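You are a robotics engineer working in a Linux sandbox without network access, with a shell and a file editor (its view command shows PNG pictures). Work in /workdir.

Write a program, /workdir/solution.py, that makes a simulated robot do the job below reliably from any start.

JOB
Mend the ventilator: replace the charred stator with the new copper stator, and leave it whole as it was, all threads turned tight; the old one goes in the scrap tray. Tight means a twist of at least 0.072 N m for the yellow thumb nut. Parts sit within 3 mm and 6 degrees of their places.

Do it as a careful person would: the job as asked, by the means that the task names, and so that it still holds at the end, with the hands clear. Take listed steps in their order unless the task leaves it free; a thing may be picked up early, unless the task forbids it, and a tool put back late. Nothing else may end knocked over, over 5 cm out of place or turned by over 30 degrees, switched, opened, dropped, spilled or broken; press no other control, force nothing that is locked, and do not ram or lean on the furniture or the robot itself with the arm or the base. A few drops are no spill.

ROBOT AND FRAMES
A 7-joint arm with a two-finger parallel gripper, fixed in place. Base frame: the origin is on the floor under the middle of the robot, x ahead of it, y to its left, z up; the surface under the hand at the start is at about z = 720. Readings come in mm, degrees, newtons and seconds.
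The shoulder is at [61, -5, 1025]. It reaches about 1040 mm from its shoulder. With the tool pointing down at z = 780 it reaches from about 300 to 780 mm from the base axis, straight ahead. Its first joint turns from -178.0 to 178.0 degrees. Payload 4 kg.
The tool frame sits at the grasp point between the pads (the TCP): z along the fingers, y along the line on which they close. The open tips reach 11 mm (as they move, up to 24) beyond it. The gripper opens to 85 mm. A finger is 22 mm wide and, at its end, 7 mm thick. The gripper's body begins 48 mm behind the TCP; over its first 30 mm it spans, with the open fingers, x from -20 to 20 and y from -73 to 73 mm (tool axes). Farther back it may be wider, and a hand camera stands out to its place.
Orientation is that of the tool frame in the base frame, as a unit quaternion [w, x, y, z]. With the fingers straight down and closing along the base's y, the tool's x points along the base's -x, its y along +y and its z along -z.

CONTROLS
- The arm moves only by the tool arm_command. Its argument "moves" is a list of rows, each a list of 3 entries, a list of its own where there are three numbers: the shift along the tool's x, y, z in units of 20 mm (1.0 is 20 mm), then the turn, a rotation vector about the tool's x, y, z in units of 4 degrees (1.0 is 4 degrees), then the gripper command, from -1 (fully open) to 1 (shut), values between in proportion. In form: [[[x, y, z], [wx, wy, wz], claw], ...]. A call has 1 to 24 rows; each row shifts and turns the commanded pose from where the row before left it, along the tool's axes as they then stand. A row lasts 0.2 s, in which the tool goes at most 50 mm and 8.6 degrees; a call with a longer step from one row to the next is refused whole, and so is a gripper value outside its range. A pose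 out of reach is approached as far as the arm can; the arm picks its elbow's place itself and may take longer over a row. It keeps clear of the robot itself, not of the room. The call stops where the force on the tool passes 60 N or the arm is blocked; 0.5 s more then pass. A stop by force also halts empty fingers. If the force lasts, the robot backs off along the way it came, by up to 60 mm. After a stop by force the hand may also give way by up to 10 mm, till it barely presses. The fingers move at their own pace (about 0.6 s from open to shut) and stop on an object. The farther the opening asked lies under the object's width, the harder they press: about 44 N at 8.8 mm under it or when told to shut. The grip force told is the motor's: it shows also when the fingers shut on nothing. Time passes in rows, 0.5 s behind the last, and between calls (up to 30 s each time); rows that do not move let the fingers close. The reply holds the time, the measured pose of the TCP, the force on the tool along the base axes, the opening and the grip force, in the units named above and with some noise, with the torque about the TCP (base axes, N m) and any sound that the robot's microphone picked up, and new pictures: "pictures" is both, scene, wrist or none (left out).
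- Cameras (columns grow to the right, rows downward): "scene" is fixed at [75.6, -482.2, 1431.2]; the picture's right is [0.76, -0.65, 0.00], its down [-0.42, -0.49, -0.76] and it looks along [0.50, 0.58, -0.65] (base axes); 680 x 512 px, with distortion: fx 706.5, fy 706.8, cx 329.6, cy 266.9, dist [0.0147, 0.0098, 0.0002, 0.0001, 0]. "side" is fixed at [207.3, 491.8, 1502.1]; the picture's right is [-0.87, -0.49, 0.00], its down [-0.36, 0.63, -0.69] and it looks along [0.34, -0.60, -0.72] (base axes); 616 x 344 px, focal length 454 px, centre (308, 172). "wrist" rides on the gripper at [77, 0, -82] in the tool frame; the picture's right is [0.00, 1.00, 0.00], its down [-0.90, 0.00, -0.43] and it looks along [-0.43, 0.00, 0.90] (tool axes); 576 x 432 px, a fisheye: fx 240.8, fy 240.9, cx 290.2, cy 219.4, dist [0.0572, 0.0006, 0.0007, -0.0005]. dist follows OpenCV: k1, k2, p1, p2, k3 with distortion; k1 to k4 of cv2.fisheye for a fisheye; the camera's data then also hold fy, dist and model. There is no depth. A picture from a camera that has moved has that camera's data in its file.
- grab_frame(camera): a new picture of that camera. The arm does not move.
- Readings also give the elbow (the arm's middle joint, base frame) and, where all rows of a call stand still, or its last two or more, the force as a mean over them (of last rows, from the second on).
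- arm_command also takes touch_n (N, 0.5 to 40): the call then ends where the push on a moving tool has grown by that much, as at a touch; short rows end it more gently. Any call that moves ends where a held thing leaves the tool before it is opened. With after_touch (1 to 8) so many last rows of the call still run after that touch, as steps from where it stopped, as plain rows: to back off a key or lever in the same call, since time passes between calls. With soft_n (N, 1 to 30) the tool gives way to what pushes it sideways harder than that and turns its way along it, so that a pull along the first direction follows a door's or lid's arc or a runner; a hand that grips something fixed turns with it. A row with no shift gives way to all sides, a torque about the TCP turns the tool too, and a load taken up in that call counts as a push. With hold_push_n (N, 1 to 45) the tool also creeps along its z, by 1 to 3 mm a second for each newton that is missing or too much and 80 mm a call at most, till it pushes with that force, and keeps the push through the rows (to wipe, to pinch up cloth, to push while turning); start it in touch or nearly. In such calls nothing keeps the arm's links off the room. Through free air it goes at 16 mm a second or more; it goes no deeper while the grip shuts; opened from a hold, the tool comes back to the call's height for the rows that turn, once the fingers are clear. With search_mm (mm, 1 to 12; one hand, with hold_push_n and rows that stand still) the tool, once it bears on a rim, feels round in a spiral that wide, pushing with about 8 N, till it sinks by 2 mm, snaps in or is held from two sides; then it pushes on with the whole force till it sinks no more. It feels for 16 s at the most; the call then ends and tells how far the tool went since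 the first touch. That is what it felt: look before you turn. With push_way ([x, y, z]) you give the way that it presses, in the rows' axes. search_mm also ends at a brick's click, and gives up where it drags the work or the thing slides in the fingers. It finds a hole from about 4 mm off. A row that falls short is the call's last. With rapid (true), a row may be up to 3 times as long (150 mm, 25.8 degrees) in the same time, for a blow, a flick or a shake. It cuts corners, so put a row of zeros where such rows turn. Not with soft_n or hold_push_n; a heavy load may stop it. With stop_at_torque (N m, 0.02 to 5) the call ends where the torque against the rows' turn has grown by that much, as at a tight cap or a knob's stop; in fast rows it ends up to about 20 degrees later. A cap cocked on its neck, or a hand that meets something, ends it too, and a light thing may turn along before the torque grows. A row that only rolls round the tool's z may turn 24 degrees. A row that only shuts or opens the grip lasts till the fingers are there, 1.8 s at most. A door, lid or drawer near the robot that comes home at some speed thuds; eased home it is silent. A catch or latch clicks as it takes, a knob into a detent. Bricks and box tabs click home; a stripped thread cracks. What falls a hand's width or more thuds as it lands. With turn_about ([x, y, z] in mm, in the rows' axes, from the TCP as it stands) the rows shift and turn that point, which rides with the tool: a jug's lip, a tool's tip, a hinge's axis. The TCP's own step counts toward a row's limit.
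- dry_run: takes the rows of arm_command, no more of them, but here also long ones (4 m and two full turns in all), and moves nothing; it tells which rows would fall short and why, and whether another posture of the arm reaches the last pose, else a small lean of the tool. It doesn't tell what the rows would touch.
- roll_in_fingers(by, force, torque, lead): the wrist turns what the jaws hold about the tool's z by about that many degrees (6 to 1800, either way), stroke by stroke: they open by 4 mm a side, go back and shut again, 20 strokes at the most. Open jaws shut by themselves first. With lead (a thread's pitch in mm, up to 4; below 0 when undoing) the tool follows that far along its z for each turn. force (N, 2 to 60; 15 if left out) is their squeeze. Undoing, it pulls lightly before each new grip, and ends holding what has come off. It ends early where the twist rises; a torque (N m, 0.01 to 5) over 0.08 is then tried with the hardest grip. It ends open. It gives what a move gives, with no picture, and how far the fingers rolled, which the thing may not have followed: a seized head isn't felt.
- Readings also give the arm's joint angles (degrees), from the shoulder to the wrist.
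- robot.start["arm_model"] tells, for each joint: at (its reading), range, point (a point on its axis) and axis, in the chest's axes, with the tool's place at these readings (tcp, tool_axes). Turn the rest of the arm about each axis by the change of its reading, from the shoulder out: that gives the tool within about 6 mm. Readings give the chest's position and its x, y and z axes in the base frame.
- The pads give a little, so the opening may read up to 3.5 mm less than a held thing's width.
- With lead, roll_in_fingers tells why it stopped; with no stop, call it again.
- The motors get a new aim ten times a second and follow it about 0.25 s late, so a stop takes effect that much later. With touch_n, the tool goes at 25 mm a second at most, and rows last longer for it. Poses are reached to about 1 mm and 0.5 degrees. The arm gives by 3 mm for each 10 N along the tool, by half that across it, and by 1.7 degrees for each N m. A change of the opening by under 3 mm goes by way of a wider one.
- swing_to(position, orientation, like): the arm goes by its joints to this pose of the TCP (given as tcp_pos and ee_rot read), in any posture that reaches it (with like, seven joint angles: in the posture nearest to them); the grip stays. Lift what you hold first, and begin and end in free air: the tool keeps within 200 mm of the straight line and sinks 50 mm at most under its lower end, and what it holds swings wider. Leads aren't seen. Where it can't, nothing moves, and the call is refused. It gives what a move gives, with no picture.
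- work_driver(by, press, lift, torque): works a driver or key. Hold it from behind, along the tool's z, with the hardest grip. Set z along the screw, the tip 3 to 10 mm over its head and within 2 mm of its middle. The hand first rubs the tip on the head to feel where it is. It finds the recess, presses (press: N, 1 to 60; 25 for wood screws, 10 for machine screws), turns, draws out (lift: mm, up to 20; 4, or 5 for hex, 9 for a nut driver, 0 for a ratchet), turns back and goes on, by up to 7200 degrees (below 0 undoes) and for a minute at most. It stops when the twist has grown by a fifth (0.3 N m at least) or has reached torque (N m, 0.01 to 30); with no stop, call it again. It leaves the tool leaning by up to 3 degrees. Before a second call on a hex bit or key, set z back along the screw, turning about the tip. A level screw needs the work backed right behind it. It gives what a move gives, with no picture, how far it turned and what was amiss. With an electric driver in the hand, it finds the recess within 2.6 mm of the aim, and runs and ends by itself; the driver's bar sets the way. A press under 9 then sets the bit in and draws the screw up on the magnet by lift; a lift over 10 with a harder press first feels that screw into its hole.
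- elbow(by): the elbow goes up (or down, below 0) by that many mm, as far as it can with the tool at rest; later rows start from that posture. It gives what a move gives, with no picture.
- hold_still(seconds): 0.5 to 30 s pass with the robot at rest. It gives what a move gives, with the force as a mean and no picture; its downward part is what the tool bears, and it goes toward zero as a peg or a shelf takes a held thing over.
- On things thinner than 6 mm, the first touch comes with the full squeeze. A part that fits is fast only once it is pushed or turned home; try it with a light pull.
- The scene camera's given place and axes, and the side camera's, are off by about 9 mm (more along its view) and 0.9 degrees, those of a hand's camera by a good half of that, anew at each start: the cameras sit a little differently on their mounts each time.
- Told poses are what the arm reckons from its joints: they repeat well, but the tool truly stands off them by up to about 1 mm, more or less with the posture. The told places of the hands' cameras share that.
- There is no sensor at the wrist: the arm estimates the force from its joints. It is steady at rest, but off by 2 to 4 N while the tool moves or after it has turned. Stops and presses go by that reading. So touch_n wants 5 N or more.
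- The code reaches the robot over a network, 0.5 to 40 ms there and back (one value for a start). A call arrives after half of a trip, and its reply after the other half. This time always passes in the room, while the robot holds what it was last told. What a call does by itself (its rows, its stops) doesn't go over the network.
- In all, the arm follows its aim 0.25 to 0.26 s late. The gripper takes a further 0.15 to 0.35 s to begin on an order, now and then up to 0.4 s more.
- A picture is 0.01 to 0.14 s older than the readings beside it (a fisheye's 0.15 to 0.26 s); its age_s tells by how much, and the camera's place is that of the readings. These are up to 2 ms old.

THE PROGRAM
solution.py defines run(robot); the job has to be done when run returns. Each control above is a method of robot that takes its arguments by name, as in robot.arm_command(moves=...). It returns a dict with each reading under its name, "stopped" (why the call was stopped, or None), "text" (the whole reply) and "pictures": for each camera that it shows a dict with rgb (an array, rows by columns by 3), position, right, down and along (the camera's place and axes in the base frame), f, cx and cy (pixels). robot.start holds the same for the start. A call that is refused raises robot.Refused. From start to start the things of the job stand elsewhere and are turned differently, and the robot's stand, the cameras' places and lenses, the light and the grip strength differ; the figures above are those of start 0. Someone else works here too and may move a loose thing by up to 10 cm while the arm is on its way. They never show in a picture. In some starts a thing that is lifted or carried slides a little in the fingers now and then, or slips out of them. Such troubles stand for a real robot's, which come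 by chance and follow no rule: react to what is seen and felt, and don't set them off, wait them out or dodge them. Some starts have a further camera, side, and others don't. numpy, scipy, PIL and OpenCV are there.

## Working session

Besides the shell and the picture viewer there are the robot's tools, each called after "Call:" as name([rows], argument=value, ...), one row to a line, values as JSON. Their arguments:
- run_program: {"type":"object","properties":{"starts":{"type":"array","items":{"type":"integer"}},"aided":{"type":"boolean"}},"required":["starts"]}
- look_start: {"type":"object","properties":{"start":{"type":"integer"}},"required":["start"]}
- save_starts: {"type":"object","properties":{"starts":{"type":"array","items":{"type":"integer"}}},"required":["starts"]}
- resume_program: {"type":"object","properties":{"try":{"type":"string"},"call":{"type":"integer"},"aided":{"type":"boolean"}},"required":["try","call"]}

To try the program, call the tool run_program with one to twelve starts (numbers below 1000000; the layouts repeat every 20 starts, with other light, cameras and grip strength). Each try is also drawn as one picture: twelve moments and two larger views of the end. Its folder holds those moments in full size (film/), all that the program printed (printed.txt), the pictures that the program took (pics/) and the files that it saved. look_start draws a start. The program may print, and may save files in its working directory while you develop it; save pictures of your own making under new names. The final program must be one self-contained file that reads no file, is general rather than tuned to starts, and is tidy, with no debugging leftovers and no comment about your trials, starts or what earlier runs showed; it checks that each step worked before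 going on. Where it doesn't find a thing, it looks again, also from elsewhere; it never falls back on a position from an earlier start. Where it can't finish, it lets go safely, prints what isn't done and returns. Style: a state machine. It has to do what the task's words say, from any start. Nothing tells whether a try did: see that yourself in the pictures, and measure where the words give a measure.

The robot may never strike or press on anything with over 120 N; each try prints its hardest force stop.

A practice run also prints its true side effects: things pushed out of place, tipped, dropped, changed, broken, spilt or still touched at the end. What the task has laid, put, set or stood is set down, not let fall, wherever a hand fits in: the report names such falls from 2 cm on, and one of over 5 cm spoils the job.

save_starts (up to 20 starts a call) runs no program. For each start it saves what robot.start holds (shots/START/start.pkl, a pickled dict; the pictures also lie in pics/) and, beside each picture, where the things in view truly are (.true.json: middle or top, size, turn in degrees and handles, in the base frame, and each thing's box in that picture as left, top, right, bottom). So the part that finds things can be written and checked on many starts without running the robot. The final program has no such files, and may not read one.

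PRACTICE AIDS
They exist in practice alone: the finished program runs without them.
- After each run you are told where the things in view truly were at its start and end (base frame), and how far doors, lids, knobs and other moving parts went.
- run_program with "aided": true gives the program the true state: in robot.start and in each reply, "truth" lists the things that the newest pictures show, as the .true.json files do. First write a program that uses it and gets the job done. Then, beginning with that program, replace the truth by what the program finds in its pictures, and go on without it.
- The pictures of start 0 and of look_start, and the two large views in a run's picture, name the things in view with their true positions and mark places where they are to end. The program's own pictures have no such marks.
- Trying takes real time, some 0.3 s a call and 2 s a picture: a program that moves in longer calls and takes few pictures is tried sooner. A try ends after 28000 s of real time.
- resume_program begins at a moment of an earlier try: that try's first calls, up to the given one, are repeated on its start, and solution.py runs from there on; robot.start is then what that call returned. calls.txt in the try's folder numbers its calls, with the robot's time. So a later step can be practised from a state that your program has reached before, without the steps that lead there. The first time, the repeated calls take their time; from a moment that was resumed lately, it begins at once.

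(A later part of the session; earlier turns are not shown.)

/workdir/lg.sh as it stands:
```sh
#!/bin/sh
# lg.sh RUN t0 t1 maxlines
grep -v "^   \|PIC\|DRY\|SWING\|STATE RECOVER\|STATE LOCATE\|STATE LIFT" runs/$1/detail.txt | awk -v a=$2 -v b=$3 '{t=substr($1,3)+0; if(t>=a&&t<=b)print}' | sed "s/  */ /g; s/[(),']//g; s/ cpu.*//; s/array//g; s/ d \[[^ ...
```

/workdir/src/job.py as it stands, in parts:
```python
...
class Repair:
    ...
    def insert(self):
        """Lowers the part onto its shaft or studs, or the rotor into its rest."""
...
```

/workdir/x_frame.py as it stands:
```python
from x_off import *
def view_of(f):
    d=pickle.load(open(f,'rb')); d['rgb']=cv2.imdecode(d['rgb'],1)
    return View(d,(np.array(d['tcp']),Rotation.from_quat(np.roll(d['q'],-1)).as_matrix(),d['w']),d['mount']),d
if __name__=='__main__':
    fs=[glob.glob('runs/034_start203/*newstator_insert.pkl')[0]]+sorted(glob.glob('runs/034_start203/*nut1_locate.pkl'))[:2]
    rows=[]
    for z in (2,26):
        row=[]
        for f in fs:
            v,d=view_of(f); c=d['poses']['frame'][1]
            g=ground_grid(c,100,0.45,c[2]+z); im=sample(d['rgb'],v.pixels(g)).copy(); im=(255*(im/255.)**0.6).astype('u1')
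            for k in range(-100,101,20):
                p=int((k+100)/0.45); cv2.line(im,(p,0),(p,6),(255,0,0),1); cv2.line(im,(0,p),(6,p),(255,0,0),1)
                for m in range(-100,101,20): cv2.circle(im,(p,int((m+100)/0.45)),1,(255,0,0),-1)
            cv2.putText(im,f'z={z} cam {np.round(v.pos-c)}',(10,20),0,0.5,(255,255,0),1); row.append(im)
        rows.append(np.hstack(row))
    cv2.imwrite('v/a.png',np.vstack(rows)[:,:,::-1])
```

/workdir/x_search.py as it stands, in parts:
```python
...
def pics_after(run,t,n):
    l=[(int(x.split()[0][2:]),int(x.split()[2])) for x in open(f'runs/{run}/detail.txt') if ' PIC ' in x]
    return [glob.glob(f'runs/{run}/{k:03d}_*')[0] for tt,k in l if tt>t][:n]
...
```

Call:
run_program(starts=[420,421,422,425,427,428,430,433,435,437], aided=true)

```text
start 420: the program ran to its end; ended at 1868 s after 885 calls; force stops 0; side effects: none; picture: runs/042_start420/film.png
truly, at the start (base frame, mm): copper stator middle [581.0, 241.0, 739.0], turned -89.0 degrees; small rotor middle [500.0, 15.0, 799.0], turned -90.0 degrees; bearing bridge middle [500.0, 15.0, 801.0], turned -90.0 degrees; blue impeller middle [500.0, 4.0, 835.0], turned -90.0 degrees; yellow thumb nut middle [477.0, 38.0, 799.0], turned -90.0 degrees; white nose cap middle [500.0, 15.0, 857.0], turned -90.0 degrees; charred stator middle [500.0, 15.0, 777.0], turned -90.0 degrees; scrap top [640.0, -215.0, 724.0], turned -90.0 degrees; scrap tray middle [640.0, -215.0, 734.0], turned -90.0 degrees
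truly, at the end (base frame, mm): copper stator middle [500.0, 15.0, 777.0], turned -90.0 degrees; small rotor middle [500.0, 15.0, 799.0], turned -91.0 degrees; bearing bridge middle [500.0, 15.0, 801.0], turned -91.0 degrees; blue impeller middle [500.0, 4.0, 835.0], turned -90.0 degrees; yellow thumb nut middle [523.0, -8.0, 799.0], turned -68.0 degrees; white nose cap middle [500.0, 15.0, 857.0], turned 95.0 degrees; charred stator middle [638.0, -217.0, 743.0], turned -134.0 degrees; scrap top [640.0, -219.0, 724.0], turned -88.0 degrees; rotor rest middle [619.0, 145.0, 731.0], turned -90.0 degrees; ventilator leaflet middle [814.0, 15.0, 853.0], turned -90.0 degrees; scrap tray middle [640.0, -219.0, 734.0], turned -88.0 degrees

start 421: the program ran to its end; ended at 1133 s after 447 calls; force stops 0; side effects: none; picture: runs/042_start421/film.png
truly, at the start (base frame, mm): copper stator middle [534.0, 306.0, 739.0], turned -83.0 degrees; small rotor middle [450.0, 65.0, 799.0], turned -90.0 degrees; bearing bridge middle [450.0, 65.0, 801.0], turned -90.0 degrees; brown oil collar middle [450.0, 65.0, 818.0], turned -90.0 degrees; blue impeller middle [450.0, 54.0, 835.0], turned -90.0 degrees; yellow thumb nut middle [473.0, 42.0, 799.0], turned -90.0 degrees; yellow thumb nut middle [427.0, 88.0, 799.0], turned -90.0 degrees; white nose cap middle [450.0, 65.0, 857.0], turned -90.0 degrees; charred stator middle [450.0, 65.0, 777.0], turned -90.0 degrees; scrap top [582.0, 93.0, 724.0], turned 93.0 degrees; scrap tray middle [582.0, 93.0, 734.0], turned 93.0 degrees; ventilator leaflet middle [764.0, 65.0, 853.0], turned -90.0 degrees; rotor rest middle [570.0, 195.0, 731.0], turned -90.0 degrees
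truly, at the end (base frame, mm): copper stator middle [450.0, 64.0, 777.0], turned -90.0 degrees; small rotor middle [450.0, 65.0, 799.0], turned -77.0 degrees; bearing bridge middle [659.0, 221.0, 735.0], turned -63.0 degrees; brown oil collar middle [450.0, 216.0, 724.0], turned -76.0 degrees; blue impeller middle [382.0, -167.0, 731.0], turned -130.0 degrees; yellow thumb nut middle [481.0, -66.0, 727.0], turned -25.0 degrees; yellow thumb nut middle [382.0, 196.0, 727.0], turned -34.0 degrees; white nose cap middle [540.0, -55.0, 730.0], turned -112.0 degrees; charred stator middle [581.0, 95.0, 743.0], turned -132.0 degrees; scrap top [582.0, 93.0, 724.0], turned 93.0 degrees; scrap tray middle [582.0, 93.0, 734.0], turned 93.0 degrees; rotor rest middle [569.0, 197.0, 731.0], turned -81.0 degrees; ventilator leaflet middle [764.0, 65.0, 853.0], turned -90.0 degrees
t=1133 RESULT bridge ventilator TIMEOUT the bridge is nowhere to be seen 5

start 422: the program ran to its end; ended at 1730 s after 797 calls; force stops 0; side effects: none; picture: runs/042_start422/film.png
truly, at the start (base frame, mm): copper stator middle [669.0, 268.0, 739.0], turned 4.0 degrees; small rotor middle [500.0, 15.0, 799.0], turned -90.0 degrees; bearing bridge middle [500.0, 15.0, 801.0], turned -90.0 degrees; blue impeller middle [500.0, 4.0, 835.0], turned -90.0 degrees; yellow thumb nut middle [477.0, 38.0, 799.0], turned -90.0 degrees; white nose cap middle [500.0, 15.0, 857.0], turned -90.0 degrees; charred stator middle [500.0, 15.0, 777.0], turned -90.0 degrees; scrap top [640.0, -215.0, 724.0], turned -90.0 degrees; rotor rest middle [620.0, 145.0, 731.0], turned -90.0 degrees
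truly, at the end (base frame, mm): copper stator middle [500.0, 15.0, 777.0], turned 90.0 degrees; small rotor middle [500.0, 15.0, 799.0], turned -135.0 degrees; bearing bridge middle [500.0, 15.0, 801.0], turned -91.0 degrees; brown oil collar middle [502.0, -141.0, 724.0], turned -114.0 degrees; blue impeller middle [474.0, 215.0, 731.0], turned -61.0 degrees; yellow thumb nut middle [523.0, -8.0, 799.0], turned -39.0 degrees; yellow thumb nut middle [477.0, 38.0, 799.0], turned 37.0 degrees; white nose cap middle [707.0, -54.0, 730.0], turned -160.0 degrees; charred stator middle [640.0, -216.0, 743.0], turned 45.0 degrees; scrap top [640.0, -215.0, 724.0], turned -90.0 degrees; rotor rest middle [620.0, 144.0, 731.0], turned -90.0 degrees; scrap tray middle [640.0, -215.0, 734.0], turned -90.0 degrees; ventilator leaflet middle [814.0, 15.0, 853.0], turned -90.0 degrees

start 425: the program ran to its end; ended at 1631 s after 718 calls; force stops 0; side effects: none; picture: runs/042_start425/film.png
truly, at the start (base frame, mm): copper stator middle [720.0, 286.0, 739.0], turned -131.0 degrees; small rotor middle [500.0, 15.0, 799.0], turned -90.0 degrees; bearing bridge middle [500.0, 15.0, 801.0], turned -90.0 degrees; brown oil collar middle [500.0, 15.0, 818.0], turned -90.0 degrees; blue impeller middle [500.0, 4.0, 835.0], turned -90.0 degrees; yellow thumb nut middle [477.0, 38.0, 799.0], turned -90.0 degrees; white nose cap middle [500.0, 15.0, 857.0], turned -90.0 degrees; charred stator middle [500.0, 15.0, 777.0], turned -90.0 degrees; scrap top [640.0, -215.0, 724.0], turned -90.0 degrees; rotor rest middle [620.0, 145.0, 731.0], turned -90.0 degrees; scrap tray middle [640.0, -215.0, 734.0], turned -90.0 degrees; ventilator leaflet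 middle [814.0, 15.0, 853.0], turned -90.0 degrees
truly, at the end (base frame, mm): copper stator middle [500.0, 15.0, 777.0], turned 90.0 degrees; small rotor middle [500.0, 15.0, 799.0], turned 63.0 degrees; bearing bridge middle [500.0, 15.0, 801.0], turned -90.0 degrees; brown oil collar middle [500.0, -135.0, 724.0], turned -107.0 degrees; blue impeller middle [474.0, 216.0, 731.0], turned -62.0 degrees; yellow thumb nut middle [523.0, -8.0, 799.0], turned -67.0 degrees; yellow thumb nut middle [461.0, -14.0, 749.0], turned -45.0 degrees; white nose cap middle [620.0, -75.0, 730.0], turned -100.0 degrees; charred stator middle [641.0, -213.0, 743.0], turned -136.0 degrees; scrap top [640.0, -215.0, 724.0], turned -90.0 degrees; rotor rest middle [620.0, 146.0, 731.0], turned -90.0 degrees; ventilator leaflet middle [814.0, 15.0, 853.0], turned -90.0 degrees; scrap tray middle [640.0, -215.0, 734.0], turned -90.0 degrees
t=1631 RESULT nut 1 ventilator TIMEOUT the nut 1 is nowhere to be seen 12

start 427: the program ran to its end; ended at 1580 s after 714 calls; force stops 0; side effects: none; picture: runs/042_start427/film.png
truly, at the start (base frame, mm): copper stator middle [610.0, 260.0, 739.0], turned -132.0 degrees; small rotor middle [450.0, 15.0, 799.0], turned -90.0 degrees; bearing bridge middle [450.0, 15.0, 801.0], turned -90.0 degrees; brown oil collar middle [450.0, 15.0, 818.0], turned -90.0 degrees; blue impeller middle [450.0, 4.0, 835.0], turned -90.0 degrees; yellow thumb nut middle [473.0, -8.0, 799.0], turned -90.0 degrees; yellow thumb nut middle [427.0, 38.0, 799.0], turned -90.0 degrees; white nose cap middle [450.0, 15.0, 857.0], turned -90.0 degrees; charred stator middle [450.0, 15.0, 777.0], turned -90.0 degrees; scrap top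 [590.0, -215.0, 724.0], turned -90.0 degrees; scrap tray middle [590.0, -215.0, 734.0], turned -90.0 degrees
truly, at the end (base frame, mm): copper stator middle [449.0, 15.0, 777.0], turned 90.0 degrees; small rotor middle [450.0, 15.0, 799.0], turned -100.0 degrees; bearing bridge middle [450.0, 15.0, 801.0], turned 90.0 degrees; brown oil collar middle [450.0, 15.0, 818.0], turned -123.0 degrees; blue impeller middle [450.0, 4.0, 835.0], turned -89.0 degrees; yellow thumb nut middle [473.0, -8.0, 799.0], turned -145.0 degrees; yellow thumb nut middle [427.0, 38.0, 799.0], turned -119.0 degrees; white nose cap middle [450.0, 15.0, 857.0], turned -55.0 degrees; charred stator middle [590.0, -216.0, 743.0], turned -136.0 degrees; scrap top [590.0, -215.0, 724.0], turned -90.0 degrees; scrap tray middle [590.0, -215.0, 734.0], turned -90.0 degrees; ventilator leaflet middle [769.0, 16.0, 853.0], turned -89.0 degrees; rotor rest middle [569.0, 144.0, 731.0], turned -90.0 degrees

start 428: the program ran to its end; ended at 1231 s after 471 calls; force stops 0; side effects: none; picture: runs/042_start428/film.png
truly, at the start (base frame, mm): copper stator middle [586.0, 323.0, 739.0], turned 121.0 degrees; small rotor middle [450.0, 65.0, 799.0], turned -90.0 degrees; bearing bridge middle [450.0, 65.0, 801.0], turned -90.0 degrees; brown oil collar middle [450.0, 65.0, 818.0], turned -90.0 degrees; blue impeller middle [450.0, 54.0, 835.0], turned -90.0 degrees; yellow thumb nut middle [473.0, 42.0, 799.0], turned -90.0 degrees; yellow thumb nut middle [427.0, 88.0, 799.0], turned -90.0 degrees; white nose cap middle [450.0, 65.0, 857.0], turned -90.0 degrees; charred stator middle [450.0, 65.0, 777.0], turned -90.0 degrees; scrap top [590.0, -165.0,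 724.0], turned -90.0 degrees; scrap tray middle [590.0, -165.0, 734.0], turned -90.0 degrees
truly, at the end (base frame, mm): copper stator middle [450.0, 65.0, 777.0], turned 0.0 degrees; small rotor middle [459.0, 67.0, 819.0], turned -91.0 degrees; bearing bridge middle [391.0, -167.0, 733.0], turned -139.0 degrees; brown oil collar middle [449.0, -84.0, 724.0], turned -127.0 degrees; blue impeller middle [423.0, 264.0, 731.0], turned -68.0 degrees; yellow thumb nut middle [511.0, -54.0, 727.0], turned -74.0 degrees; yellow thumb nut middle [379.0, -65.0, 727.0], turned -78.0 degrees; white nose cap middle [570.0, -25.0, 730.0], turned -109.0 degrees; charred stator middle [592.0, -165.0, 743.0], turned -135.0 degrees; scrap top [590.0, -165.0, 724.0], turned -90.0 degrees; rotor rest middle [588.0, 192.0, 731.0], turned -89.0 degrees; scrap tray middle [590.0, -165.0, 734.0], turned -90.0 degrees; ventilator leaflet middle [763.0, 57.0, 853.0], turned -90.0 degrees
t=1231 RESULT rotor ventilator TIMEOUT the rotor is nowhere to be seen 5

start 430: the program ran to its end; ended at 1520 s after 712 calls; force stops 0; side effects: none; picture: runs/042_start430/film.png
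truly, at the start (base frame, mm): copper stator middle [542.0, 319.0, 739.0], turned 148.0 degrees; small rotor middle [550.0, 115.0, 799.0], turned -90.0 degrees; bearing bridge middle [550.0, 115.0, 801.0], turned -90.0 degrees; blue impeller middle [550.0, 104.0, 835.0], turned -90.0 degrees; yellow thumb nut middle [527.0, 138.0, 799.0], turned -90.0 degrees; white nose cap middle [550.0, 115.0, 857.0], turned -90.0 degrees; charred stator middle [550.0, 115.0, 777.0], turned -90.0 degrees; scrap top [690.0, -115.0, 724.0], turned -90.0 degrees
truly, at the end (base frame, mm): copper stator middle [550.0, 115.0, 777.0], turned 90.0 degrees; small rotor middle [550.0, 115.0, 799.0], turned -136.0 degrees; bearing bridge middle [550.0, 116.0, 801.0], turned -90.0 degrees; blue impeller middle [550.0, 105.0, 835.0], turned -90.0 degrees; yellow thumb nut middle [527.0, 138.0, 799.0], turned -62.0 degrees; white nose cap middle [550.0, 116.0, 857.0], turned -161.0 degrees; charred stator middle [691.0, -129.0, 743.0], turned 135.0 degrees; scrap top [691.0, -129.0, 724.0], turned -90.0 degrees; scrap tray middle [691.0, -129.0, 734.0], turned -90.0 degrees; ventilator leaflet middle [864.0, 115.0, 853.0], turned -90.0 degrees; rotor rest middle [669.0, 244.0, 731.0], turned -90.0 degrees

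start 433: the program ran to its end; ended at 401 s after 167 calls; force stops 0; side effects: none; picture: runs/042_start433/film.png
truly, at the start (base frame, mm): copper stator middle [608.0, -81.0, 739.0], turned -122.0 degrees; small rotor middle [600.0, 65.0, 799.0], turned -90.0 degrees; bearing bridge middle [600.0, 65.0, 801.0], turned -90.0 degrees; brown oil collar middle [600.0, 65.0, 818.0], turned -90.0 degrees; blue impeller middle [600.0, 54.0, 835.0], turned -90.0 degrees; yellow thumb nut middle [577.0, 88.0, 799.0], turned -90.0 degrees; white nose cap middle [600.0, 65.0, 857.0], turned -90.0 degrees; charred stator middle [600.0, 65.0, 777.0], turned -90.0 degrees; scrap top [740.0, -165.0, 724.0], turned -90.0 degrees
truly, at the end (base frame, mm): copper stator middle [608.0, -81.0, 739.0], turned -122.0 degrees; small rotor middle [600.0, 65.0, 799.0], turned -91.0 degrees; bearing bridge middle [600.0, 65.0, 801.0], turned -90.0 degrees; brown oil collar middle [600.0, 65.0, 818.0], turned -90.0 degrees; blue impeller middle [570.0, 264.0, 731.0], turned -77.0 degrees; yellow thumb nut middle [623.0, 42.0, 799.0], turned -90.0 degrees; yellow thumb nut middle [577.0, 88.0, 799.0], turned -90.0 degrees; white nose cap middle [542.0, 139.0, 731.0], turned 147.0 degrees; charred stator middle [600.0, 65.0, 777.0], turned -90.0 degrees; scrap top [740.0, -165.0, 724.0], turned -90.0 degrees; rotor rest middle [720.0, 195.0, 731.0], turned -90.0 degrees; ventilator leaflet middle [880.0, 161.0, 853.0], turned -95.0 degrees; scrap tray middle [740.0, -165.0, 734.0], turned -90.0 degrees
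t=400 RESULT cap table TIMEOUT something is in the way of the fingers 13

start 435: the program ran to its end; ended at 1498 s after 732 calls; force stops 0; side effects: none; picture: runs/042_start435/film.png
truly, at the start (base frame, mm): copper stator middle [403.0, 122.0, 739.0], turned -92.0 degrees; small rotor middle [450.0, -85.0, 799.0], turned -90.0 degrees; bearing bridge middle [450.0, -85.0, 801.0], turned -90.0 degrees; brown oil collar middle [450.0, -85.0, 818.0], turned -90.0 degrees; blue impeller middle [450.0, -96.0, 835.0], turned -90.0 degrees; yellow thumb nut middle [427.0, -62.0, 799.0], turned -90.0 degrees; white nose cap middle [450.0, -85.0, 857.0], turned -90.0 degrees; charred stator middle [450.0, -85.0, 777.0], turned -90.0 degrees; scrap top [590.0, -315.0, 724.0], turned -90.0 degrees; scrap tray middle [590.0, -315.0, 734.0], turned -90.0 degrees
truly, at the end (base frame, mm): copper stator middle [450.0, -85.0, 777.0], turned -89.0 degrees; small rotor middle [450.0, -85.0, 799.0], turned -90.0 degrees; bearing bridge middle [450.0, -85.0, 801.0], turned -90.0 degrees; brown oil collar middle [450.0, -85.0, 818.0], turned -91.0 degrees; blue impeller middle [450.0, -96.0, 835.0], turned -90.0 degrees; yellow thumb nut middle [427.0, -62.0, 799.0], turned -124.0 degrees; white nose cap middle [450.0, -85.0, 857.0], turned -174.0 degrees; charred stator middle [591.0, -315.0, 743.0], turned -45.0 degrees; scrap top [590.0, -315.0, 724.0], turned -90.0 degrees; scrap tray middle [590.0, -315.0, 734.0], turned -90.0 degrees; ventilator leaflet middle [725.0, -3.0, 853.0], turned -86.0 degrees; rotor rest middle [570.0, 45.0, 731.0], turned -90.0 degrees

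start 437: the program ran to its end; ended at 1423 s after 693 calls; force stops 0; side effects: none; picture: runs/042_start437/film.png
truly, at the start (base frame, mm): copper stator middle [575.0, 312.0, 739.0], turned -119.0 degrees; small rotor middle [550.0, 65.0, 799.0], turned -90.0 degrees; bearing bridge middle [550.0, 65.0, 801.0], turned -90.0 degrees; brown oil collar middle [550.0, 65.0, 818.0], turned -90.0 degrees; blue impeller middle [550.0, 54.0, 835.0], turned -90.0 degrees; yellow thumb nut middle [573.0, 42.0, 799.0], turned -90.0 degrees; yellow thumb nut middle [527.0, 88.0, 799.0], turned -90.0 degrees; white nose cap middle [550.0, 65.0, 857.0], turned -90.0 degrees; charred stator middle [550.0, 65.0, 777.0], turned -90.0 degrees; scrap top [690.0, -165.0, 724.0], turned -90.0 degrees
truly, at the end (base frame, mm): copper stator middle [550.0, 65.0, 777.0], turned -90.0 degrees; small rotor middle [550.0, 65.0, 799.0], turned -118.0 degrees; bearing bridge middle [550.0, 65.0, 801.0], turned -90.0 degrees; brown oil collar middle [550.0, 65.0, 818.0], turned -99.0 degrees; blue impeller middle [549.0, 55.0, 835.0], turned -91.0 degrees; yellow thumb nut middle [573.0, 42.0, 799.0], turned -125.0 degrees; yellow thumb nut middle [527.0, 88.0, 799.0], turned -78.0 degrees; white nose cap middle [550.0, 65.0, 857.0], turned -89.0 degrees; charred stator middle [690.0, -163.0, 743.0], turned -135.0 degrees; scrap top [690.0, -165.0, 724.0], turned -90.0 degrees; scrap tray middle [690.0, -165.0, 734.0], turned -90.0 degrees; ventilator leaflet middle [864.0, 65.0, 853.0], turned -90.0 degrees; rotor rest middle [679.0, 167.0, 731.0], turned -89.0 degrees
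```

```bash
cd /workdir; for s in 420 421 422 425 427 428 430 433 435 437; do echo == $s; grep -h "RESULT\|DROPPED" runs/042_start$s/detail.txt | sed "s/  */ /g; s/[(),']//g; s/array//g; s/\.[0-9]//g" | cut -c1-110; done
```

```text
== 420
t=75 DROPPED cap table [120 -90 49] [[117 -93 10] 0]
t=157 RESULT cap table ok 3 157s
t=376 DROPPED nut 1 table [ 48 -126 49] [[ 23 -23 79] 0 [ 43 -119 6] 90]
t=479 RESULT nut 1 table ok 3 277s
t=659 DROPPED bridge table [-59 228 61. ] [[-54 226 13] 0]
t=740 RESULT bridge table ok 3 103s
t=791 DROPPED old stator tray [ 137 -159 156] [[ 109 -137 19] 0]
t=962 RESULT old stator tray ok 5 191s
== 421
t=458 DROPPED nut 2 table [ 32 -120 154] [[ 29.  -91.  9] 0 [-66.  132.  9] 0]
t=531 RESULT nut 2 table ok 3 233s
t=684 DROPPED rotor ventilator [ 0 1. 193] [[ 2.  1.  81] 0]
t=731 RESULT rotor ventilator ok 3 66s
t=749 DROPPED bridge ventilator [ 0 -0 172. ] [[211.  157.  17] 119]
t=1133 RESULT bridge ventilator TIMEOUT the bridge is nowhere to be seen 5
== 422
t=541 DROPPED rotor rest [107 177 129. ] [[107.  177 52] 0]
t=630 RESULT rotor rest ok 3 110s
t=651 DROPPED old stator tray [ 97 -115 153. ] [[171.  -37 19] 180]
t=750 RESULT old stator tray ok 3 120s
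t=834 DROPPED bridge ventilator [-22 -86 174] [[ 37.  -127 11] 90]
t=1078 RESULT bridge ventilator ok 6 260s
t=1094 DROPPED nut 2 ventilator [ 5 -51 161] [[-25.  -84 7] 0 [159.  24 6] 90]
t=1339 RESULT nut 2 ventilator ok 3 261s
== 425
t=79 DROPPED cap table [119 -91 124. ] [[ 73 -59 10] 0]
t=168 RESULT cap table ok 3 168s
t=578 DROPPED bridge table [ -59 -232. 59] [[ -59 -237 13] 0]
t=661 RESULT bridge table ok 3 104s
t=682 DROPPED rotor rest [106 177 130] [[108 243 15] 90]
t=802 RESULT rotor rest ok 3 142s
t=1125 DROPPED nut 1 ventilator [-26 22 165] [[ 22 -22 79] 0 [-39 -28 29] 0]
t=1631 RESULT nut 1 ventilator TIMEOUT the nut 1 is nowhere to be seen 12
== 427
t=543 DROPPED old stator tray [ 158 -182 129] [[177 -83 19] 180]
t=643 RESULT old stator tray ok 3 122s
t=702 DROPPED rotor ventilator [ -0 0 194] [[ 0 0 79] 0]
t=750 RESULT rotor ventilator ok 3 68s
t=768 DROPPED bridge ventilator [ 0 0 172] [[-169 -125 11] 90]
t=1038 RESULT bridge ventilator ok 4 288s
t=1487 DROPPED cap ventilator [ 48. -36. 162] [[111 -82 10] 0]
t=1575 RESULT cap ventilator ok 3 105s
== 428
t=486 DROPPED bridge table [ -59 -230 59] [[ -60 -231.  13] 0]
t=572 RESULT bridge table ok 3 108s
t=654 DROPPED new stator ventilator [ -0 -1 154] [[ 83 138.  25] 164]
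t=831 RESULT new stator ventilator ok 4 198s
t=851 DROPPED rotor ventilator [ -0 0 197] [[ 8 2.  99] 19]
t=1231 RESULT rotor ventilator TIMEOUT the rotor is nowhere to be seen 5
== 430
t=516 DROPPED rotor rest [100 176 129] [[100 176 52] 0]
t=609 RESULT rotor rest ok 3 114s
t=629 DROPPED old stator tray [ 149 -180 156] [[113 -65 19] 180]
t=725 RESULT old stator tray ok 3 116s
t=784 DROPPED rotor ventilator [100 107 225] [[118 129 65] 0]
t=872 RESULT rotor ventilator ok 3 105s
t=887 DROPPED bridge ventilator [-93 155. 178] [[-107 181 13] 0]
t=978 RESULT bridge ventilator ok 3 105s
== 433
t=69 DROPPED cap table [ 0 89 163] [[-58.  74 11] 90]
t=400 RESULT cap table TIMEOUT something is in the way of the fingers 13
== 435
t=72 DROPPED cap table [ 0 -150 161] [[ -7 -58 119] 14]
t=232 RESULT cap table ok 3 232s
t=691 DROPPED bridge table [ 30 98 166] [[ 0 -0 94] 0]
t=734 RESULT bridge table ok 3 63s
t=876 DROPPED bridge ventilator [ 61 196 170] [[ 56 227 13] 0]
t=963 RESULT bridge ventilator ok 3 104s
t=980 DROPPED nut 2 ventilator [-24 -84. 161] [[ -52 -108 7] 0 [ 30 139 7] 0]
t=1213 RESULT nut 2 ventilator ok 3 250s
== 437
t=499 DROPPED bridge table [-89 209 61] [[-88.  207 12] 0]
t=588 RESULT bridge table ok 3 109s
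t=609 DROPPED rotor rest [103 176 128] [[117.  125 23] 73]
t=731 RESULT rotor rest ok 3 143s
t=1063 DROPPED nut 1 ventilator [-28 23 137] [[ 23.  -23 78] 0 [-63.  45 6] 0]
t=1298 RESULT nut 1 ventilator ok 3 252s
t=1367 DROPPED cap ventilator [ -0 0 172] [[ 0.  0 137] 0]
t=1418 RESULT cap ventilator ok 3 69s
```

```bash
cd /workdir && ./lg.sh 042_start428 650 1231 48; ./lg.sh 042_start433 60 400 26
```

```text
t=650 STATE INSERT [new stator ventilator] 1
t=654 DROPPED new stator ventilator [ -0.8 -1.6 154.7] [[ 83.2 138.  25.3] 164]
t=654 SETBACK INSERT [new stator ventilator] dropped at [ -0.8 -1.6 154.7]
t=670 SEE new stator spindle 0.00 [450.8 65. 728.4] yaw -134.7 tilt 0 TRUE tilt 164 c [534.0 203.0 745.0]
t=670 SPOT new stator 0.28 [ 82.2 141.7 0. ] yaw 57 tilt 0 TRUE tilt 164 c [534.0 203.0 745.0]
t=716 INSPECT new stator True 0.37 [534.9 203.1 744.2] yaw 57 tilt 15 TRUE tilt 164 c [534.0 203.0 745.0]
t=741 SEE new stator free 0.37 [539.9 201.3 725.9] yaw 56.6 tilt 15 TRUE tilt 164 c [534.0 203.0 745.0]
t=749 STATE PARK [new stator ventilator] 3
t=782 INSPECT new stator True 0.44 [598.5 94.3 738.7] yaw -25 tilt 0 TRUE tilt 164 c [534.0 203.0 745.0]
t=804 SEE new stator free 0.42 [598.4 94. 719.7] yaw 155.1 tilt 0 TRUE tilt 164 c [534.0 203.0 745.0]
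t=814 STATE INSERT [new stator ventilator] 4
t=817 HELD new stator True [ 0.2 0. 32.3] [-0.2 -0.4 -0. ] 0.2 0.32 [0.8 0.3 0. ] TRUE tilt 180 c [451.0 66.0 824.0]
t=823 SINK new stator True 0.1
t=831 SEE new stator spindle 0.32 [450.8 65. 757.1] yaw 134.5 tilt 0 TRUE tilt 180 c [450.0 65.0 777.0]
t=831 RESULT new stator ventilator ok 4 198s
t=835 SEE rotor free 0.39 [588.8 191.8 732.7] yaw 0.0 tilt 0 ERR [ 0.8 -0.2 -0.3] 0.0
t=837 SEE rotor free 0.46 [589.6 191.7 732.7] yaw 0.0 tilt 0 ERR [ 1.6 -0.3 -0.3] 0.0
t=847 STATE INSERT [rotor ventilator] 1
t=851 DROPPED rotor ventilator [ -0.2 0.5 197.3] [[ 8.2 2.  99.3] 19]
t=851 SETBACK INSERT [rotor ventilator] dropped at [ -0.2 0.5 197.3]
t=868 SEE rotor spindle 0.19 [450.8 65. 747.1] yaw 29.8 tilt 0 TRUE tilt 19 c [459.0 67.0 819.0]
t=909 SEE rotor spindle 0.18 [450.8 65. 747. ] yaw 29.8 tilt 0 TRUE tilt 19 c [459.0 67.0 819.0]
t=951 SEE rotor spindle 0.16 [450.8 65. 757.9] yaw 29.8 tilt 0 TRUE tilt 19 c [459.0 67.0 819.0]
t=951 SPOT rotor 0.16 [ 0. 0. 38.3] yaw 30 tilt 0 TRUE tilt 19 c [459.0 67.0 819.0]
t=985 SEE rotor spindle 0.18 [450.8 65. 741. ] yaw 29.8 tilt 0 TRUE tilt 19 c [459.0 67.0 819.0]
t=985 SEE rotor spindle 0.32 [450.8 65. 744.3] yaw 29.8 tilt 0 TRUE tilt 19 c [459.0 67.0 819.0]
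t=985 SPOT rotor 0.32 [ 0. 0. 24.6] yaw 30 tilt 0 TRUE tilt 19 c [459.0 67.0 819.0]
t=1017 SEE rotor spindle 0.00 [450.8 65. 736.6] yaw 29.8 tilt 0 TRUE tilt 19 c [459.0 67.0 819.0]
t=1017 SETBACK LOCATE [rotor ventilator] the rotor is nowhere to be seen at [ -0.1 -1.1 172.8]
t=1024 SEE impeller free 0.62 [422. 276. 719.7] yaw 52.1 tilt 0 ERR [ 1. 0.1 -0.3] 0.1
t=1034 STATE PARK [impeller table] 1
t=1041 SEE impeller free 0.61 [420.6 273.8 719.7] yaw 51.4 tilt 0 ERR [ 1.6 -0.1 -0.3] -0.6
t=1056 SEE rotor spindle 0.19 [450.8 65. 759. ] yaw 29.8 tilt 0 TRUE tilt 19 c [459.0 67.0 819.0]
t=1092 SEE rotor spindle 0.18 [450.8 65. 758.8] yaw 29.8 tilt 0 TRUE tilt 19 c [459.0 67.0 819.0]
t=1133 SEE rotor spindle 0.16 [450.8 65. 758.5] yaw 29.8 tilt 0 TRUE tilt 19 c [459.0 67.0 819.0]
t=1133 SPOT rotor 0.17 [-189.1 406.5 13.9] yaw 5 tilt 90 TRUE tilt 19 c [459.0 67.0 819.0]
t=1183 INSPECT rotor False -0.04 [270.8 435.1 733.6] yaw 91 tilt 90 TRUE tilt 19 c [459.0 67.0 819.0]
t=1183 SEE rotor spindle 0.16 [450.8 65. 758.5] yaw 29.8 tilt 0 TRUE tilt 19 c [459.0 67.0 819.0]
t=1183 SPOT rotor 0.16 [ 0. 0. 38.8] yaw 30 tilt 0 TRUE tilt 19 c [459.0 67.0 819.0]
t=1218 SEE rotor spindle 0.16 [450.8 65. 744.9] yaw 29.8 tilt 0 TRUE tilt 19 c [459.0 67.0 819.0]
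t=1218 SETBACK LOCATE [rotor ventilator] the rotor is nowhere to be seen at [ -0.1 -1.1 186. ]
t=1231 RESULT rotor ventilator TIMEOUT the rotor is nowhere to be seen 5

t=66 STATE PARK [cap table] 1
t=69 DROPPED cap table [ 0.6 89.7 163.1] [[-58.  74.5 11.5] 90]
t=69 SETBACK PARK [cap table] dropped at [ 0.6 89.7 163.1]
t=86 SEE cap spindle 0.00 [600. 64.5 836.2] yaw 29.9 tilt 0 TRUE tilt 90 c [542.0 139.0 731.0]
t=86 SPOT cap 0.59 [-67.2 78.8 11.5] yaw 54 tilt 90 TRUE tilt 90 c [542.0 139.0 731.0]
t=112 INSPECT cap True 0.71 [541.5 139.5 731. ] yaw 148 tilt 90 TRUE tilt 90 c [542.0 139.0 731.0]
t=140 SEE cap free 0.64 [536.2 130.8 731. ] yaw 145.5 tilt 90 TRUE tilt 90 c [542.0 139.0 731.0]
t=167 INSPECT cap True 0.70 [541.4 139.4 731. ] yaw 147 tilt 90 TRUE tilt 90 c [542.0 139.0 731.0]
t=187 SEE cap free 0.48 [536.1 130.3 731. ] yaw 148.8 tilt 90 TRUE tilt 90 c [542.0 139.0 731.0]
t=218 INSPECT cap True 0.70 [541.5 139.4 731. ] yaw 147 tilt 90 TRUE tilt 90 c [542.0 139.0 731.0]
t=247 SEE cap free 0.64 [535.8 130.9 731. ] yaw 145.7 tilt 90 TRUE tilt 90 c [542.0 139.0 731.0]
t=261 SEE impeller spindle 0.55 [600. 64.5 821.7] yaw 140.4 tilt 0 ERR [-0.9 -0. -2.3] 0.4
t=271 STATE PARK [impeller table] 1
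t=281 SEE impeller free 0.57 [568.7 273.9 719.5] yaw 42.5 tilt 0 ERR [ 1.1 -0.5 -0.5] -0.5
t=302 INSPECT cap True 0.63 [541.9 139.3 731. ] yaw 147 tilt 90 TRUE tilt 90 c [542.0 139.0 731.0]
t=332 SEE cap free 0.63 [536. 131.2 731. ] yaw 146.4 tilt 90 TRUE tilt 90 c [542.0 139.0 731.0]
t=359 INSPECT cap True 0.64 [541.8 139.4 731. ] yaw 149 tilt 90 TRUE tilt 90 c [542.0 139.0 731.0]
t=382 SEE cap free 0.52 [536. 129.9 731. ] yaw 148.7 tilt 90 TRUE tilt 90 c [542.0 139.0 731.0]
t=400 RESULT cap table TIMEOUT something is in the way of the fingers 13
```

```bash
cd /workdir && ./lg.sh 042_start421 745 1133 16; ./lg.sh 042_start425 1120 1631 30
```

```text
t=749 DROPPED bridge ventilator [ 0.3 -0.7 172. ] [[211.  157.  17.8] 119]
t=749 SETBACK INSERT [bridge ventilator] dropped at [ 0.3 -0.7 172. ]
t=764 SEE bridge spindle 0.29 [448. 64. 783.] yaw -135.4 tilt 0 TRUE tilt 119 c [659.0 221.0 735.0]
t=764 SPOT bridge 0.29 [ 0. 0. 65.8] yaw -135 tilt 0 TRUE tilt 119 c [659.0 221.0 735.0]
t=801 SEE bridge spindle 0.20 [448. 64. 782.4] yaw -135.0 tilt 0 TRUE tilt 119 c [659.0 221.0 735.0]
t=801 SEE bridge spindle 0.30 [448. 64. 777.6] yaw 134.8 tilt 0 TRUE tilt 119 c [659.0 221.0 735.0]
t=801 SPOT bridge 0.30 [ 0. 0. 60.5] yaw 135 tilt 0 TRUE tilt 119 c [659.0 221.0 735.0]
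t=834 SEE bridge spindle 0.00 [448. 64. 775.2] yaw -135.8 tilt 0 TRUE tilt 119 c [659.0 221.0 735.0]
t=849 SEE bridge spindle 0.00 [448. 64. 779.2] yaw 135.1 tilt 0 TRUE tilt 119 c [659.0 221.0 735.0]
t=892 SEE bridge spindle 0.00 [448. 64. 779.2] yaw 135.1 tilt 0 TRUE tilt 119 c [659.0 221.0 735.0]
t=892 SETBACK LOCATE [bridge ventilator] the bridge is nowhere to be seen at [ 108.2 -150.7 250.3]
t=929 SEE impeller free 0.60 [ 418. -143.7 717.2] yaw -7.6 tilt 0 ERR [-3.5 1.9 -2.8] 0.4
t=938 STATE PARK [impeller table] 1
t=947 SEE impeller free 0.62 [ 386. -156.8 717.2] yaw 109.4 tilt 0 ERR [-2.8 2. -2.8] -0.6
t=963 SEE bridge spindle 0.28 [448. 64. 782.2] yaw -135.2 tilt 0 TRUE tilt 119 c [659.0 221.0 735.0]
t=963 SPOT bridge 0.28 [ 0. 0. 65.1] yaw -135 tilt 0 TRUE tilt 119 c [659.0 221.0 735.0]

t=1121 STATE INSERT [nut 1 ventilator] 1
t=1125 DROPPED nut 1 ventilator [-26.7 22.9 165.5] [[ 22.9 -22.6 79.2] 0 [-39.1 -28.6 29.2] 0]
t=1125 SETBACK INSERT [nut 1 ventilator] dropped at [-26.7 22.9 165.5]
t=1140 SEE nut 1 spindle 0.00 [477.2 37.5 781.3] yaw 135.0 tilt 0 ERR [16.2 51.5 39.3] 0.0
t=1140 SPOT nut 1 0.75 [-39.5 -29.4 18. ] yaw 0 tilt 0 ERR [-0.5 -0.8 -4.2] 0.0
t=1163 INSPECT nut 1 True 0.64 [460.9 -14.5 748.8] yaw 1 tilt 0 ERR [-0.1 -0.5 -0.7] 0.0
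t=1173 SEE nut 1 free 0.60 [461.1 -14.6 741.3] yaw 0.0 tilt 0 ERR [ 0.1 -0.6 -0.7] 0.0
t=1202 INSPECT nut 1 True 0.61 [460.8 -14.4 748.8] yaw 0 tilt 0 ERR [-0.2 -0.4 -0.7] 0.0
t=1211 SEE nut 1 free 0.63 [460.9 -14.5 741.3] yaw 0.0 tilt 0 ERR [-0.1 -0.5 -0.7] 0.0
t=1243 INSPECT nut 1 True 0.60 [460.9 -14.6 748.8] yaw 0 tilt 0 ERR [-0.1 -0.6 -0.7] 0.0
t=1254 SEE nut 1 free 0.60 [461.2 -14.7 741.3] yaw 0.0 tilt 0 ERR [ 0.2 -0.7 -0.7] 0.0
t=1281 INSPECT nut 1 True 0.61 [460.8 -14.6 748.8] yaw 0 tilt 0 ERR [-0.2 -0.6 -0.7] 0.0
t=1290 SEE nut 1 free 0.62 [460.8 -15. 741.3] yaw 0.0 tilt 0 ERR [-0.2 -1. -0.7] 0.0
t=1320 INSPECT nut 1 True 0.61 [460.9 -14.5 748.8] yaw 0 tilt 0 ERR [-0.1 -0.5 -0.7] 0.0
t=1333 SEE nut 1 free 0.08 [461.3 -14.9 741.3] yaw 0.0 tilt 0 ERR [ 0.3 -0.9 -0.7] 0.0
t=1346 SEE nut 1 spindle 0.00 [477.2 37.5 782. ] yaw 135.0 tilt 0 ERR [16.2 51.5 40. ] 0.0
t=1346 SPOT nut 1 0.73 [-39.4 -28.9 18. ] yaw 0 tilt 0 ERR [-0.4 -0.3 -4.2] 0.0
t=1369 INSPECT nut 1 True 0.60 [461. -14.4 748.8] yaw -0 tilt 1 ERR [ 0.1 -0.2 -0.7] 0.0
t=1381 SEE nut 1 free 0.19 [461. -14.1 741.3] yaw 0.0 tilt 0 ERR [-0. -0.1 -0.7] 0.0
t=1381 SEE nut 1 spindle 0.00 [477.2 37.5 782. ] yaw 135.0 tilt 0 ERR [16.2 51.5 40. ] 0.0
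t=1410 SEE nut 1 spindle 0.00 [477.2 37.5 781.7] yaw 135.0 tilt 0 ERR [16.2 51.5 39.7] 0.0
t=1410 SPOT nut 1 0.26 [ 9.5 0.9 75.7] yaw 90 tilt 90 ERR [-13.5 23.4 3.5] 0.0
t=1444 INSPECT nut 1 False 0.07 [518.5 18.3 795.5] yaw 74 tilt 90 ERR [-11.7 28.3 3.5] 0.0
t=1444 SEE nut 1 spindle 0.00 [477.2 37.5 781.7] yaw 135.0 tilt 0 ERR [16.2 51.5 39.7] 0.0
t=1444 SPOT nut 1 0.24 [-11. -3.6 75.7] yaw -99 tilt 90 ERR [28. 25. 53.5] 0.0
t=1488 INSPECT nut 1 False 0.05 [476.1 12.6 795.5] yaw 78 tilt 90 ERR [ 7.7 28.2 53.5] 0.0
t=1510 SEE nut 1 spindle 0.00 [477.2 37.5 780.4] yaw 135.0 tilt 0 ERR [16.2 51.5 38.4] 0.0
t=1510 SPOT nut 1 0.18 [ 2.7 23.8 75.7] yaw -2 tilt 90 ERR [-20.3 46.4 3.5] 0.0
t=1545 INSPECT nut 1 False 0.11 [503. 35.3 795.5] yaw -144 tilt 90 ERR [-15.6 37.2 3.5] 0.0
t=1545 SEE nut 1 spindle 0.00 [477.2 37.5 780.4] yaw 135.0 tilt 0 ERR [16.2 51.5 38.4] 0.0
```

```bash
cd /workdir && sed -i 's/\\|PIC\\|/\\| PIC \\|/' lg.sh; grep -h SURVEY runs/04[12]_start*/detail.txt | grep mount | sed 's/  */ /g; s/mount.*ERR/ERR/' ; grep -B0 -m3 touch_ runs/042_start421/detail.txt | cut -c1-220; grep -m3 touch_ runs/042_start420/detail.txt | cut -c1-220; grep -h "SETBACK PICK" runs/042_start425/detail.txt runs/042_start433/detail.txt | sed 's/  */ /g' | cut -c1-140; awk '{t=substr($1,3)+0; if(t>=1173&&t<=1182)print}' runs/042_start425/detail.txt | cut -c1-150 | head -8
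```

```text
t=48 SURVEY [500.1 114.8 719.8] base 90 ERR [ 0.1 0.1 -0.2] -0.2
t=39 SURVEY [450.5 -86.2 719.4] base 90 ERR [ 0.5 -0.9 -0.6] -0.2
t=42 SURVEY [450.3 -34.6 719.6] base 90 ERR [ 0.3 0.7 -0.4] -0.1
t=43 SURVEY [448.9 -35.1 719.7] base 89 ERR [-1.1 0.2 -0.3] -0.1
t=42 SURVEY [500.4 15.7 719.4] base 90 ERR [ 0.4 1. -0.6] -0.2
t=48 SURVEY [448.4 64.1 717.2] base 90 ERR [-1.6 -0.6 -2.8] -0.3
t=51 SURVEY [499.6 14.2 719.9] base 90 ERR [-0.4 -0.5 -0.1] 0.0
t=52 SURVEY [500.2 14.3 719.8] base 90 ERR [ 0.2 -0.4 -0.2] -0.5
t=41 SURVEY [450. 14.2 719.8] base 90 ERR [ 0. -0.5 -0.2] -0.1
t=40 SURVEY [451.2 64.8 719.7] base 90 ERR [ 1.2 0.1 -0.3] -0.2
t=47 SURVEY [550.5 115.5 719.9] base 90 ERR [ 0.5 0.8 -0.1] -0.2
t=41 SURVEY [600. 64.5 719.5] base 90 ERR [-0. -0.2 -0.5] -0.1
t=40 SURVEY [449.6 -84.7 719.7] base 90 ERR [-0.4 0.6 -0.3] -0.1
t=41 SURVEY [550. 65.5 720.2] base 90 ERR [0. 0.8 0.2] -0.1
   t=33 n=24 p=[378.9 230.1 741.4] e=[0. 0. 0.] y=179.9 pi=-0 F=[-0.5, 0.7, 1.3] w=0.0 gf=26.6 j=[ 24  43 -17 117  28  24 -62] ['touch_'] stopped in row 19: the force on the tool changed by as much as was ask 
   t=34 n=8 p=[378.9 229.9 741.4] e=[0. 0. 0.] y=179.9 pi=-0 F=[-0.4, 0.0, 1.5] w=0.0 gf=26.9 j=[ 24  43 -17 117  28  24 -62] ['touch_'] stopped in row 2: the force on the tool changed by as much as was aske 
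--
   t=74 n=9 p=[448.4  64.1 870.7] e=[-0.6  0.9  0.5] y=149.7 pi=0 F=[0.2, -0.2, -0.4] w=40.7 gf=0.1 j=[  3  25  -8 111   5  44 -44] ['touch_']  
   t=27 n=24 p=[464.7 192.9 743.6] e=[0. 0. 0.] y=180.0 pi=0 F=[0.7, -0.1, 1.0] w=0.0 gf=28.4 j=[ 14  46 -18 106  25  32 -47] ['touch_'] stopped in row 18: the force on the tool changed by as much as was ask 
   t=28 n=9 p=[464.7 192.8 743.6] e=[0. 0. 0.] y=180.0 pi=0 F=[-0.2, -0.1, -0.6] w=0.0 gf=28.1 j=[ 14  46 -18 106  24  32 -47] ['touch_'] stopped in row 2: the force on the tool changed by as much as was aske 
   t=68 n=9 p=[500.4  15.1 873.5] e=[ 0.4 -0.5  1.1] y=134.8 pi=0 F=[1.1, 2.1, -0.7] w=40.5 gf=0.1 j=[ -2  30  -6 102   4  48 -51] ['touch_']  
t=1180 SETBACK PICK [('nut 1', 'ventilator')] something is in the way of the fingers at [-41.2 -26.9 108. ]
t=1219 SETBACK PICK [('nut 1', 'ventilator')] something is in the way of the fingers at [-39.5 -25.8 91.7]
t=1260 SETBACK PICK [('nut 1', 'ventilator')] something is in the way of the fingers at [-43.6 -27.9 91.7]
t=1296 SETBACK PICK [('nut 1', 'ventilator')] something is in the way of the fingers at [-38.1 -25.9 91.6]
t=146 SETBACK PICK [('cap', 'table')] something is in the way of the fingers at [-53. 81.7 124.7]
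t=192 SETBACK PICK [('cap', 'table')] something is in the way of the fingers at [-55.8 76.1 128. ]
t=253 SETBACK PICK [('cap', 'table')] something is in the way of the fingers at [-53.7 81. 124.9]
t=339 SETBACK PICK [('cap', 'table')] something is in the way of the fingers at [-53.9 80.7 43.6]
t=388 SETBACK PICK [('cap', 'table')] something is in the way of the fingers at [-57.6 75.6 44.9]
   t=1173 n=1 p=[458.3 -12.3 856.1] e=[ 0.3 -0.5 -0.3] y=136.2 pi=-0 F=[-1.0, -0.2, -1.2] w=31.6 gf=0.1 j=[ -1  27   1 112  -1  42 -41] ['pictur']  
t=1173 PIC 74 nut1_locate
t=1173 SEE nut 1 free 0.60 [461.1 -14.6 741.3] yaw 0.0 tilt 0 d [ 0.3 -0.1  0. ] ERR [ 0.1 -0.6 -0.7] 0.0 cpu 0.1
t=1173 STATE PICK [('nut 1', 'ventilator')] 3
   t=1174 n=1 p=[458.3 -12.3 856.2] e=[ 0.  -0.5 -0.2] y=135.0 pi=0 F=[-1.1, -0.1, -1.8] w=31.6 gf=0.0 j=[ -1  27   2 112  -1  42 -42] []  
   t=1175 n=2 p=[458.3 -12.4 856.2] e=[ 0.  -0.6 -0.2] y=135.0 pi=0 F=[-1.0, 0.2, -1.8] w=31.6 gf=0.1 j=[ -1  27   2 112  -1  42 -42] []  
   t=1176 n=2 p=[458.3 -12.4 856.2] e=[ 0.  -1.2 -0.4] y=135.0 pi=0 F=[-1.1, 0.1, -1.7] w=31.6 gf=0.1 j=[ -1  27   2 112  -1  42 -42] []  
   t=1178 n=29 p=[458.7 -11.8 827.2] e=[0. 0. 0.] y=134.9 pi=0 F=[1.5, 1.5, 2.2] w=31.6 gf=0.1 j=[ -1  30   2 114  -2  36 -42] ['touch_'] stopped in r
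```

```bash
cd /workdir && cat > /tmp/x.py <<'E'
import sys; sys.path.insert(0,'/workdir')
from x_search import *
ims=[]
for run,t,k in (('042_start421',834,0),('042_start421',834,1),('042_start425',1163,0),('042_start428',851,1),('042_start433',86,1),('042_start433',112,0)):
    f=pics_after(run,t,4)[k]; v,d=view_of(f); im=d['rgb'].copy(); cv2.putText(im,f[-32:],(5,20),0,0.5,(255,255,0),1); ims.append(cv2.resize(im,(512,384)))
cv2.imwrite('v/a.png',np.vstack([np.hstack(ims[:3]),np.hstack(ims[3:])])[:,:,::-1])
E
python3 /tmp/x.py
```

```text
(no output)
```

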